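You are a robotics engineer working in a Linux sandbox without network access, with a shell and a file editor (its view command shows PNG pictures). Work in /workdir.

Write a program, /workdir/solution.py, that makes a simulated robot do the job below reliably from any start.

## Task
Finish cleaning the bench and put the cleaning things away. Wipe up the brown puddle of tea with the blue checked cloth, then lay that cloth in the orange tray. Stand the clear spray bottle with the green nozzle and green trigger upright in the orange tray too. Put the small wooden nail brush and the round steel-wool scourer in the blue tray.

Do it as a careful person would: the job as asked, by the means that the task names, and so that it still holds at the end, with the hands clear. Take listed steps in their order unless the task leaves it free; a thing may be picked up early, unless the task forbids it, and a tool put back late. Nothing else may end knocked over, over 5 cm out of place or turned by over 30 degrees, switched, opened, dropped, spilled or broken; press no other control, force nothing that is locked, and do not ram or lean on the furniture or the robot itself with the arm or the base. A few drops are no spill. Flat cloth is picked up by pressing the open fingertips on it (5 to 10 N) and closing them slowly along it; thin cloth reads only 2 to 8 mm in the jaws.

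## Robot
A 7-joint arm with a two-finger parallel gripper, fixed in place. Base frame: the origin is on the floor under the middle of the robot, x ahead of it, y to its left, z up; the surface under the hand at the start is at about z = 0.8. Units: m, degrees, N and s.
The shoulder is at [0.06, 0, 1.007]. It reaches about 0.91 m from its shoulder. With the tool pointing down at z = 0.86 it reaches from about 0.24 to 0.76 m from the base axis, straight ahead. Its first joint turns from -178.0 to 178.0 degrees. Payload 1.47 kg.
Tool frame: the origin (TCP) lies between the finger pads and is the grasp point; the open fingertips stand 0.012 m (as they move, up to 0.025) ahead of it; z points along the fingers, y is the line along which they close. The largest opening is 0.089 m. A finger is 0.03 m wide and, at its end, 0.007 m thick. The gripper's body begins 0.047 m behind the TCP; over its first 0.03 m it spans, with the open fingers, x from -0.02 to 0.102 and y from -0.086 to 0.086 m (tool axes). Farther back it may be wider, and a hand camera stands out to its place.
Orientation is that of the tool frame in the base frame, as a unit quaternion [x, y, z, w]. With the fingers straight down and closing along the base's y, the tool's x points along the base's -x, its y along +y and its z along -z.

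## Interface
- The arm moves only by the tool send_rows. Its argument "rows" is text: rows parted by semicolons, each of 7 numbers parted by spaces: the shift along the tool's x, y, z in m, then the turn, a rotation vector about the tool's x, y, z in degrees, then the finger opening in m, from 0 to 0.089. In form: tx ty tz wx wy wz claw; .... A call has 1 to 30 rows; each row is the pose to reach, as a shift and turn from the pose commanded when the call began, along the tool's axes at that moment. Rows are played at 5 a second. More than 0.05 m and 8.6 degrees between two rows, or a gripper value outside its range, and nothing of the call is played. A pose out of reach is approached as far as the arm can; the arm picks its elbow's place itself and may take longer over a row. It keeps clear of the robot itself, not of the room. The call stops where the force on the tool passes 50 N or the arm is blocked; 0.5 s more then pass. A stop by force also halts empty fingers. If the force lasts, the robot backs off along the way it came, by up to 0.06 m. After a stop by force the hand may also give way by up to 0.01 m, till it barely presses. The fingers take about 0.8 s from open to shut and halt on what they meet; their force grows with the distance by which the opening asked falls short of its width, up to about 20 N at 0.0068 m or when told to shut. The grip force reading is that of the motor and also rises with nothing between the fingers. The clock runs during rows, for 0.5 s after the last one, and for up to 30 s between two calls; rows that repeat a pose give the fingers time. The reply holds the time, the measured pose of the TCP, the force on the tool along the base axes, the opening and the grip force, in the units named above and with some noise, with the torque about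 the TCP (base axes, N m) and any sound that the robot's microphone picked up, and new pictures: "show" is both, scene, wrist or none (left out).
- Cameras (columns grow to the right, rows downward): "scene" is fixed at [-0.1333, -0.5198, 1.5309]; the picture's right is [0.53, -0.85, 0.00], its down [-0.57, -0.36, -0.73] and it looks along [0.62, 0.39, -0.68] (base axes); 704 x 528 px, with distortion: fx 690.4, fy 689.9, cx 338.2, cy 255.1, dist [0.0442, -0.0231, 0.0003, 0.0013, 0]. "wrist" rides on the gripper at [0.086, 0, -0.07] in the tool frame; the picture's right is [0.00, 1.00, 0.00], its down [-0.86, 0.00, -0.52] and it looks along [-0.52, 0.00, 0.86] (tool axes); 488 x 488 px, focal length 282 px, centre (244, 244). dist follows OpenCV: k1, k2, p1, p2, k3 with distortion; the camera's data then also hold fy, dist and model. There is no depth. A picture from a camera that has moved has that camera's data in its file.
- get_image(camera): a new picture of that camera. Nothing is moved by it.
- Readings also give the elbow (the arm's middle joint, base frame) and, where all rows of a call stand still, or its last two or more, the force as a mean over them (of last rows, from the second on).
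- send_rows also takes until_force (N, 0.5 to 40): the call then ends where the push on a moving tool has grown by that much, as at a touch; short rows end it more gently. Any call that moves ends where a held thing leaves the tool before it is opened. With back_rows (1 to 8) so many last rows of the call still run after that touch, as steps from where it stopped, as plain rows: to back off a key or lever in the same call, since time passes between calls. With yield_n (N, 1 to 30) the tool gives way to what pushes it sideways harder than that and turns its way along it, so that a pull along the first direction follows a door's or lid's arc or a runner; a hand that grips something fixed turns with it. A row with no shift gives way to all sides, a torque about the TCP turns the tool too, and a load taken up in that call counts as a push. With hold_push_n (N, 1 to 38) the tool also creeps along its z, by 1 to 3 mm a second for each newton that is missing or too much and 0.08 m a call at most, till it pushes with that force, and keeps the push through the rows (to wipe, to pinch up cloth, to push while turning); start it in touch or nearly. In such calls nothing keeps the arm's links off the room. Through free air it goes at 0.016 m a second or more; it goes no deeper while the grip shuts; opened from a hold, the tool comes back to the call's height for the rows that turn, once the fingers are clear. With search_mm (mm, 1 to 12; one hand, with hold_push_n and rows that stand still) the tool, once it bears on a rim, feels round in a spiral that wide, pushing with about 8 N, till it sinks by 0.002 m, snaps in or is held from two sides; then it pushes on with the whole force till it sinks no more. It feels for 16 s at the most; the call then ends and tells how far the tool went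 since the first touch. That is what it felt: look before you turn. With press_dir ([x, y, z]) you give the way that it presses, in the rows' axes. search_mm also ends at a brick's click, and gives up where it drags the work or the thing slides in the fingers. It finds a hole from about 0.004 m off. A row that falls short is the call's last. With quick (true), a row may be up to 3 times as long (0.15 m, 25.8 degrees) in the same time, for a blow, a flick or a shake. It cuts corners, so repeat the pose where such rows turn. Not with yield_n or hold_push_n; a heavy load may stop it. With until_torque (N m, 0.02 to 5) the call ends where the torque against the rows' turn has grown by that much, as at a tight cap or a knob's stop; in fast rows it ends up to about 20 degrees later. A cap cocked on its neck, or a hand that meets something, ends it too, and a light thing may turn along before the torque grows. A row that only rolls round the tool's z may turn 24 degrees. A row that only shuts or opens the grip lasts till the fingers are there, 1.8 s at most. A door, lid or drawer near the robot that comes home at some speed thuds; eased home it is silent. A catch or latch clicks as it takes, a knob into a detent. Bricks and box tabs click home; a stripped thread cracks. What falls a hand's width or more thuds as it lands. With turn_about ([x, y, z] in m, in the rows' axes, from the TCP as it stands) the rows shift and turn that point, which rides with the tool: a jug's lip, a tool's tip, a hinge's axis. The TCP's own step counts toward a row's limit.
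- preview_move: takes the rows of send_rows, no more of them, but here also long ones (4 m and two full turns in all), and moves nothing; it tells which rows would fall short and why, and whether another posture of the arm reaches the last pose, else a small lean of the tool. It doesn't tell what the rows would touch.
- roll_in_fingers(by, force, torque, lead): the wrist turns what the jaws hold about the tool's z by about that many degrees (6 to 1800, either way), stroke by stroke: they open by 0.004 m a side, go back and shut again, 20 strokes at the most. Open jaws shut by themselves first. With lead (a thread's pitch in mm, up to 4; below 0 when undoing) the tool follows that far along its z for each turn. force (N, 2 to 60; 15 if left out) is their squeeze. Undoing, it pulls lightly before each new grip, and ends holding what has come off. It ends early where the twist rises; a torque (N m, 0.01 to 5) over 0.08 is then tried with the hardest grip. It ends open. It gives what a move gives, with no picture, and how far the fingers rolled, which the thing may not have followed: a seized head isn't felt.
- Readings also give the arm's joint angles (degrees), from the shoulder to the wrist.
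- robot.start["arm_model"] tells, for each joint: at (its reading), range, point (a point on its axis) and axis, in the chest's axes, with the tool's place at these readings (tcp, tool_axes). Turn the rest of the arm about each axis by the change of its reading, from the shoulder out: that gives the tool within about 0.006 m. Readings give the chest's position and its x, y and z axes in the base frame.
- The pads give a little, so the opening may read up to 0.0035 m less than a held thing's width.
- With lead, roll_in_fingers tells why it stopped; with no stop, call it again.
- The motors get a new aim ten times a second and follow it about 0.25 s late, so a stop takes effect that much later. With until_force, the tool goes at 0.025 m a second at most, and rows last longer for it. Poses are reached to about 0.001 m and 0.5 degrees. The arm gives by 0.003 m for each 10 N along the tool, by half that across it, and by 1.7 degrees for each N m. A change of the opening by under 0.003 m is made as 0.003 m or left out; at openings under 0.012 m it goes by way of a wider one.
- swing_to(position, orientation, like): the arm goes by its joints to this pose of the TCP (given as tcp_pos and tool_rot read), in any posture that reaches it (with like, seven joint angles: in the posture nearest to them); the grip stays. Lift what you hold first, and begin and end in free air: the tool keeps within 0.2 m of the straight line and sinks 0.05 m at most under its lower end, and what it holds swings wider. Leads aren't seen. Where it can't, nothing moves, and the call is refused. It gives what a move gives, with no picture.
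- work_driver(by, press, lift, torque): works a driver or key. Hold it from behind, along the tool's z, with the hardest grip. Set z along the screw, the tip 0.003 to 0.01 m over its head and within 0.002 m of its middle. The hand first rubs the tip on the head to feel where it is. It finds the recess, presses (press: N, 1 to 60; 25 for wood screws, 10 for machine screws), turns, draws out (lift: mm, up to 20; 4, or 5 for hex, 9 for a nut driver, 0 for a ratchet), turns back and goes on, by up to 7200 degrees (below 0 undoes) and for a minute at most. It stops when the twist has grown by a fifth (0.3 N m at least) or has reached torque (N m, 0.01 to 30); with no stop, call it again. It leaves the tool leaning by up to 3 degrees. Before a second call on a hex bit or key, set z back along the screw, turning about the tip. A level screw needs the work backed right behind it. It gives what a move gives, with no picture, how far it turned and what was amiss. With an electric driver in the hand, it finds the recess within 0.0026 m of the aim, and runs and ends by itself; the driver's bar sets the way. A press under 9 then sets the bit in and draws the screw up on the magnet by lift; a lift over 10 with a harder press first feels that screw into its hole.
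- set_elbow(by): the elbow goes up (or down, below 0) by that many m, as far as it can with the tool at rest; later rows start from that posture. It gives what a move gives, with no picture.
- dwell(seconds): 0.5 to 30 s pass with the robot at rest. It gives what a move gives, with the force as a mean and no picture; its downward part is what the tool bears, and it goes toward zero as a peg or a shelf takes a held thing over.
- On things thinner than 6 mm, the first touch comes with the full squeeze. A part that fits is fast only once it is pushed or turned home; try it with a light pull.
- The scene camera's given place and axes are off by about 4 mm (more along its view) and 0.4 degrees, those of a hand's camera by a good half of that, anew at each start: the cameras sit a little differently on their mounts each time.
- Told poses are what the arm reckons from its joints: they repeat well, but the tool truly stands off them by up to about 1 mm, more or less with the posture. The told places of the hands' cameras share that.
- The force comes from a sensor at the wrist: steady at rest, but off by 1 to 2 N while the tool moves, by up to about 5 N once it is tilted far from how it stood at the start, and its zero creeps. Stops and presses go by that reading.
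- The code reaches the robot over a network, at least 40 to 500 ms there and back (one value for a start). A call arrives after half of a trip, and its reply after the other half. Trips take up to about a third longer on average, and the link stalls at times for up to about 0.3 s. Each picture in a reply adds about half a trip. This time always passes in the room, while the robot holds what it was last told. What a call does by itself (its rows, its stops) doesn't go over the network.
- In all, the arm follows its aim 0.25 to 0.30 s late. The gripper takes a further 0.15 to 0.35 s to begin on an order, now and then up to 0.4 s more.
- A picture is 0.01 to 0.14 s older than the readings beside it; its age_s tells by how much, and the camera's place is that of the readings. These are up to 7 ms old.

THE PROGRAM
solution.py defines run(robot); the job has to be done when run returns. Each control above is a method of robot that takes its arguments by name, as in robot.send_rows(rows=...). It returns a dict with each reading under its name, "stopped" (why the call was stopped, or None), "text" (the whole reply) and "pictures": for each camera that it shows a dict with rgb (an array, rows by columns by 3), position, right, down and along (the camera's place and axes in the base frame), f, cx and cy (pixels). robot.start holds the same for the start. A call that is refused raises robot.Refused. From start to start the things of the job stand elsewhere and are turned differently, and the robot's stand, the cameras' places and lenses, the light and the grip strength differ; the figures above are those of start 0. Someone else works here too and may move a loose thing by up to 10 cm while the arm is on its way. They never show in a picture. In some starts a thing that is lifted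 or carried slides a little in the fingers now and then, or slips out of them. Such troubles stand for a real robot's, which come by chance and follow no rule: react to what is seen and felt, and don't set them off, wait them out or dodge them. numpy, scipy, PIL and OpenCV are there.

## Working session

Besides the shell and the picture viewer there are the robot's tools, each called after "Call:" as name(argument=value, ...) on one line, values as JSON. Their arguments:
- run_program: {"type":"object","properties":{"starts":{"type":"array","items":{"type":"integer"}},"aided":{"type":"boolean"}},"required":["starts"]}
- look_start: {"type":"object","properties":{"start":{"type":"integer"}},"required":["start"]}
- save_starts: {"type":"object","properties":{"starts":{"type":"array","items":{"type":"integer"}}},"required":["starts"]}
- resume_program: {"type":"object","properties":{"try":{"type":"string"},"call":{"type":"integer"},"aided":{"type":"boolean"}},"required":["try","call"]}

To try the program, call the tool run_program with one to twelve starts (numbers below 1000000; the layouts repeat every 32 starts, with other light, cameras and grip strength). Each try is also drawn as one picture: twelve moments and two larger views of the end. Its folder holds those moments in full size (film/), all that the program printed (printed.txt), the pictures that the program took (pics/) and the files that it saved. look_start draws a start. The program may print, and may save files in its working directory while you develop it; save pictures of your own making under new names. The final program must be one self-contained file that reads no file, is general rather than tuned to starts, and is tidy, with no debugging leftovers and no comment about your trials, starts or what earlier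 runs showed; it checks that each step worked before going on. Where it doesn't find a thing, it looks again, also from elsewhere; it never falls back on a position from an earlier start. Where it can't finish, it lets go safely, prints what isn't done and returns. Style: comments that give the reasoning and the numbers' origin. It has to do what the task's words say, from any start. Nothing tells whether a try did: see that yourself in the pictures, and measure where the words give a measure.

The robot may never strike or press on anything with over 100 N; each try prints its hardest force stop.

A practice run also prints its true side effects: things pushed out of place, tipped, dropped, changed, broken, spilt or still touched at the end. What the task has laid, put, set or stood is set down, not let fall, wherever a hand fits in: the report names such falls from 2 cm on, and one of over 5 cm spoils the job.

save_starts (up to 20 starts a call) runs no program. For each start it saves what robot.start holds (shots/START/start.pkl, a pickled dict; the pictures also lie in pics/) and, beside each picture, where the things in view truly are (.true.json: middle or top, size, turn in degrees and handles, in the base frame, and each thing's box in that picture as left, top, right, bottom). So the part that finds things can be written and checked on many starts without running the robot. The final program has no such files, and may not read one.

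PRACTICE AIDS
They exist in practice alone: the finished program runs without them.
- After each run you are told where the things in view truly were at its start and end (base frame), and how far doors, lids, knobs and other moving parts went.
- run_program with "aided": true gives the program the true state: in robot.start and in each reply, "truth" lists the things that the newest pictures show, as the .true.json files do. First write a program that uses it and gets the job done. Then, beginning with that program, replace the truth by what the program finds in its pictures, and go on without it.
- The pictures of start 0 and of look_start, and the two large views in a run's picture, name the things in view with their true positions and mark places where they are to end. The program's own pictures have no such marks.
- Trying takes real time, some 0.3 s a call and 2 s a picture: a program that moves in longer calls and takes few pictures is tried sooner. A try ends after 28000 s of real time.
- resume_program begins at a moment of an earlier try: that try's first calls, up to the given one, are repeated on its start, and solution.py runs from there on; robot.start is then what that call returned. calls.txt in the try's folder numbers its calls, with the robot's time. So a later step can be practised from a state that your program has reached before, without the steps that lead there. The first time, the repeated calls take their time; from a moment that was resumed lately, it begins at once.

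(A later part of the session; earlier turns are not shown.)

View /workdir/runs/040_start286/film.png

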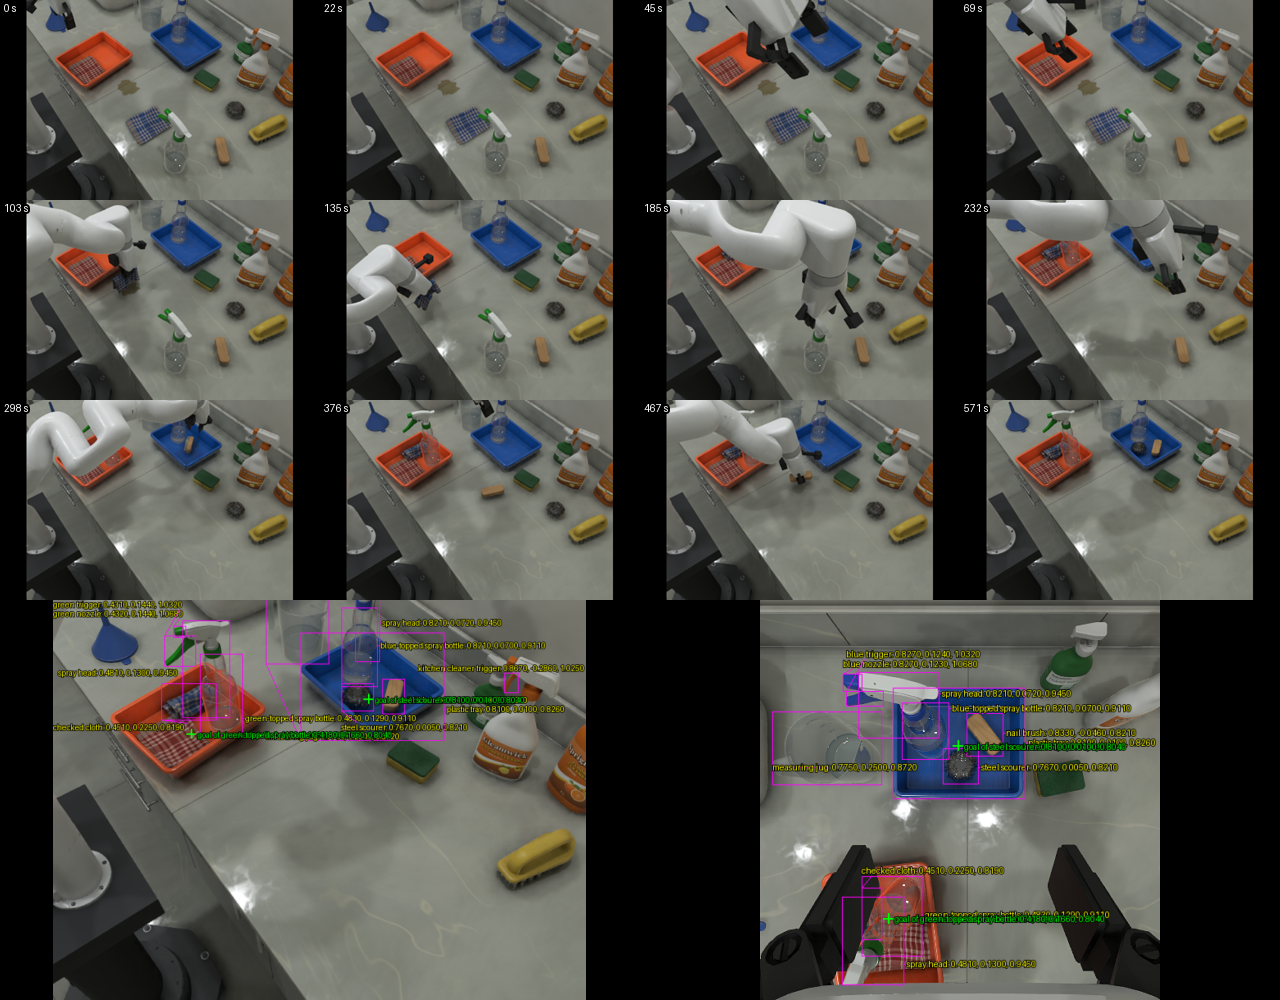

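```bash
cd /workdir && md5sum solution.py dev/final_040.py runs/039_*/solution.py runs/040_*/solution.py | awk '{print $1}' | sort | uniq -c; grep -n "open(\|pickle\|truth\|_spy\|imwrite\|np.load" solution.py; grep -n -i "trial\|earlier run\|start [0-9]" solution.py; grep -n "^import\|^from\|print(" solution.py; python -c "import solution; print(solution.run)"; for d in runs/039_* runs/040_*; do echo "== $d"; cat $d/printed.txt; done
```

```text
     14 8941b8ff0906bee714e51435c0aa3875
9:import contextlib
10:import math
11:from dataclasses import dataclass, replace
13:import cv2
14:import numpy as np
15:from scipy import ndimage, spatial
16:from scipy.spatial.transform import Rotation
1523:            print("The nail brush could not be righted, and is put away as it lies.")
1564:                print(f"While trying to {what}: {mishap}")
1580:        print("Not done: " + "; ".join(undone) if undone else "All done.")
<function run at 0x7f58ac434540>
== runs/039_start276
All done.
== runs/039_start279
While trying to put the scourer in the blue tray: stopped in row 7: the held thing left the tool; the commanded pose is now the measured one
All done.
== runs/039_start280
While trying to put the nail brush in the blue tray: the brush is no longer where it was
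While trying to put the nail brush in the blue tray: stopped in row 5: the held thing left the tool; the commanded pose is now the measured one
All done.
== runs/039_start281
While trying to stand the bottle in the orange tray: stopped in row 4: the held thing left the tool; the commanded pose is now the measured one
All done.
== runs/039_start282
All done.
== runs/039_start283
All done.
== runs/040_start285
All done.
== runs/040_start286
While trying to put the nail brush in the blue tray: stopped in row 21: the held thing left the tool; the commanded pose is now the measured one
While trying to put the nail brush in the blue tray: the brush is no longer where it was
All done.
== runs/040_start287
All done.
== runs/040_start290
While trying to stand the bottle in the orange tray: stopped in row 4: the held thing left the tool; the commanded pose is now the measured one
While trying to put the nail brush in the blue tray: stopped in row 4: the held thing left the tool; the commanded pose is now the measured one
All done.
== runs/040_start309
While trying to stand the bottle in the orange tray: the bottle slid in the jaws
While trying to put the scourer in the blue tray: the scourer is no longer where it was
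All done.
== runs/040_start316
While trying to put the nail brush in the blue tray: the fingers met something on their way round the brush
All done.
```

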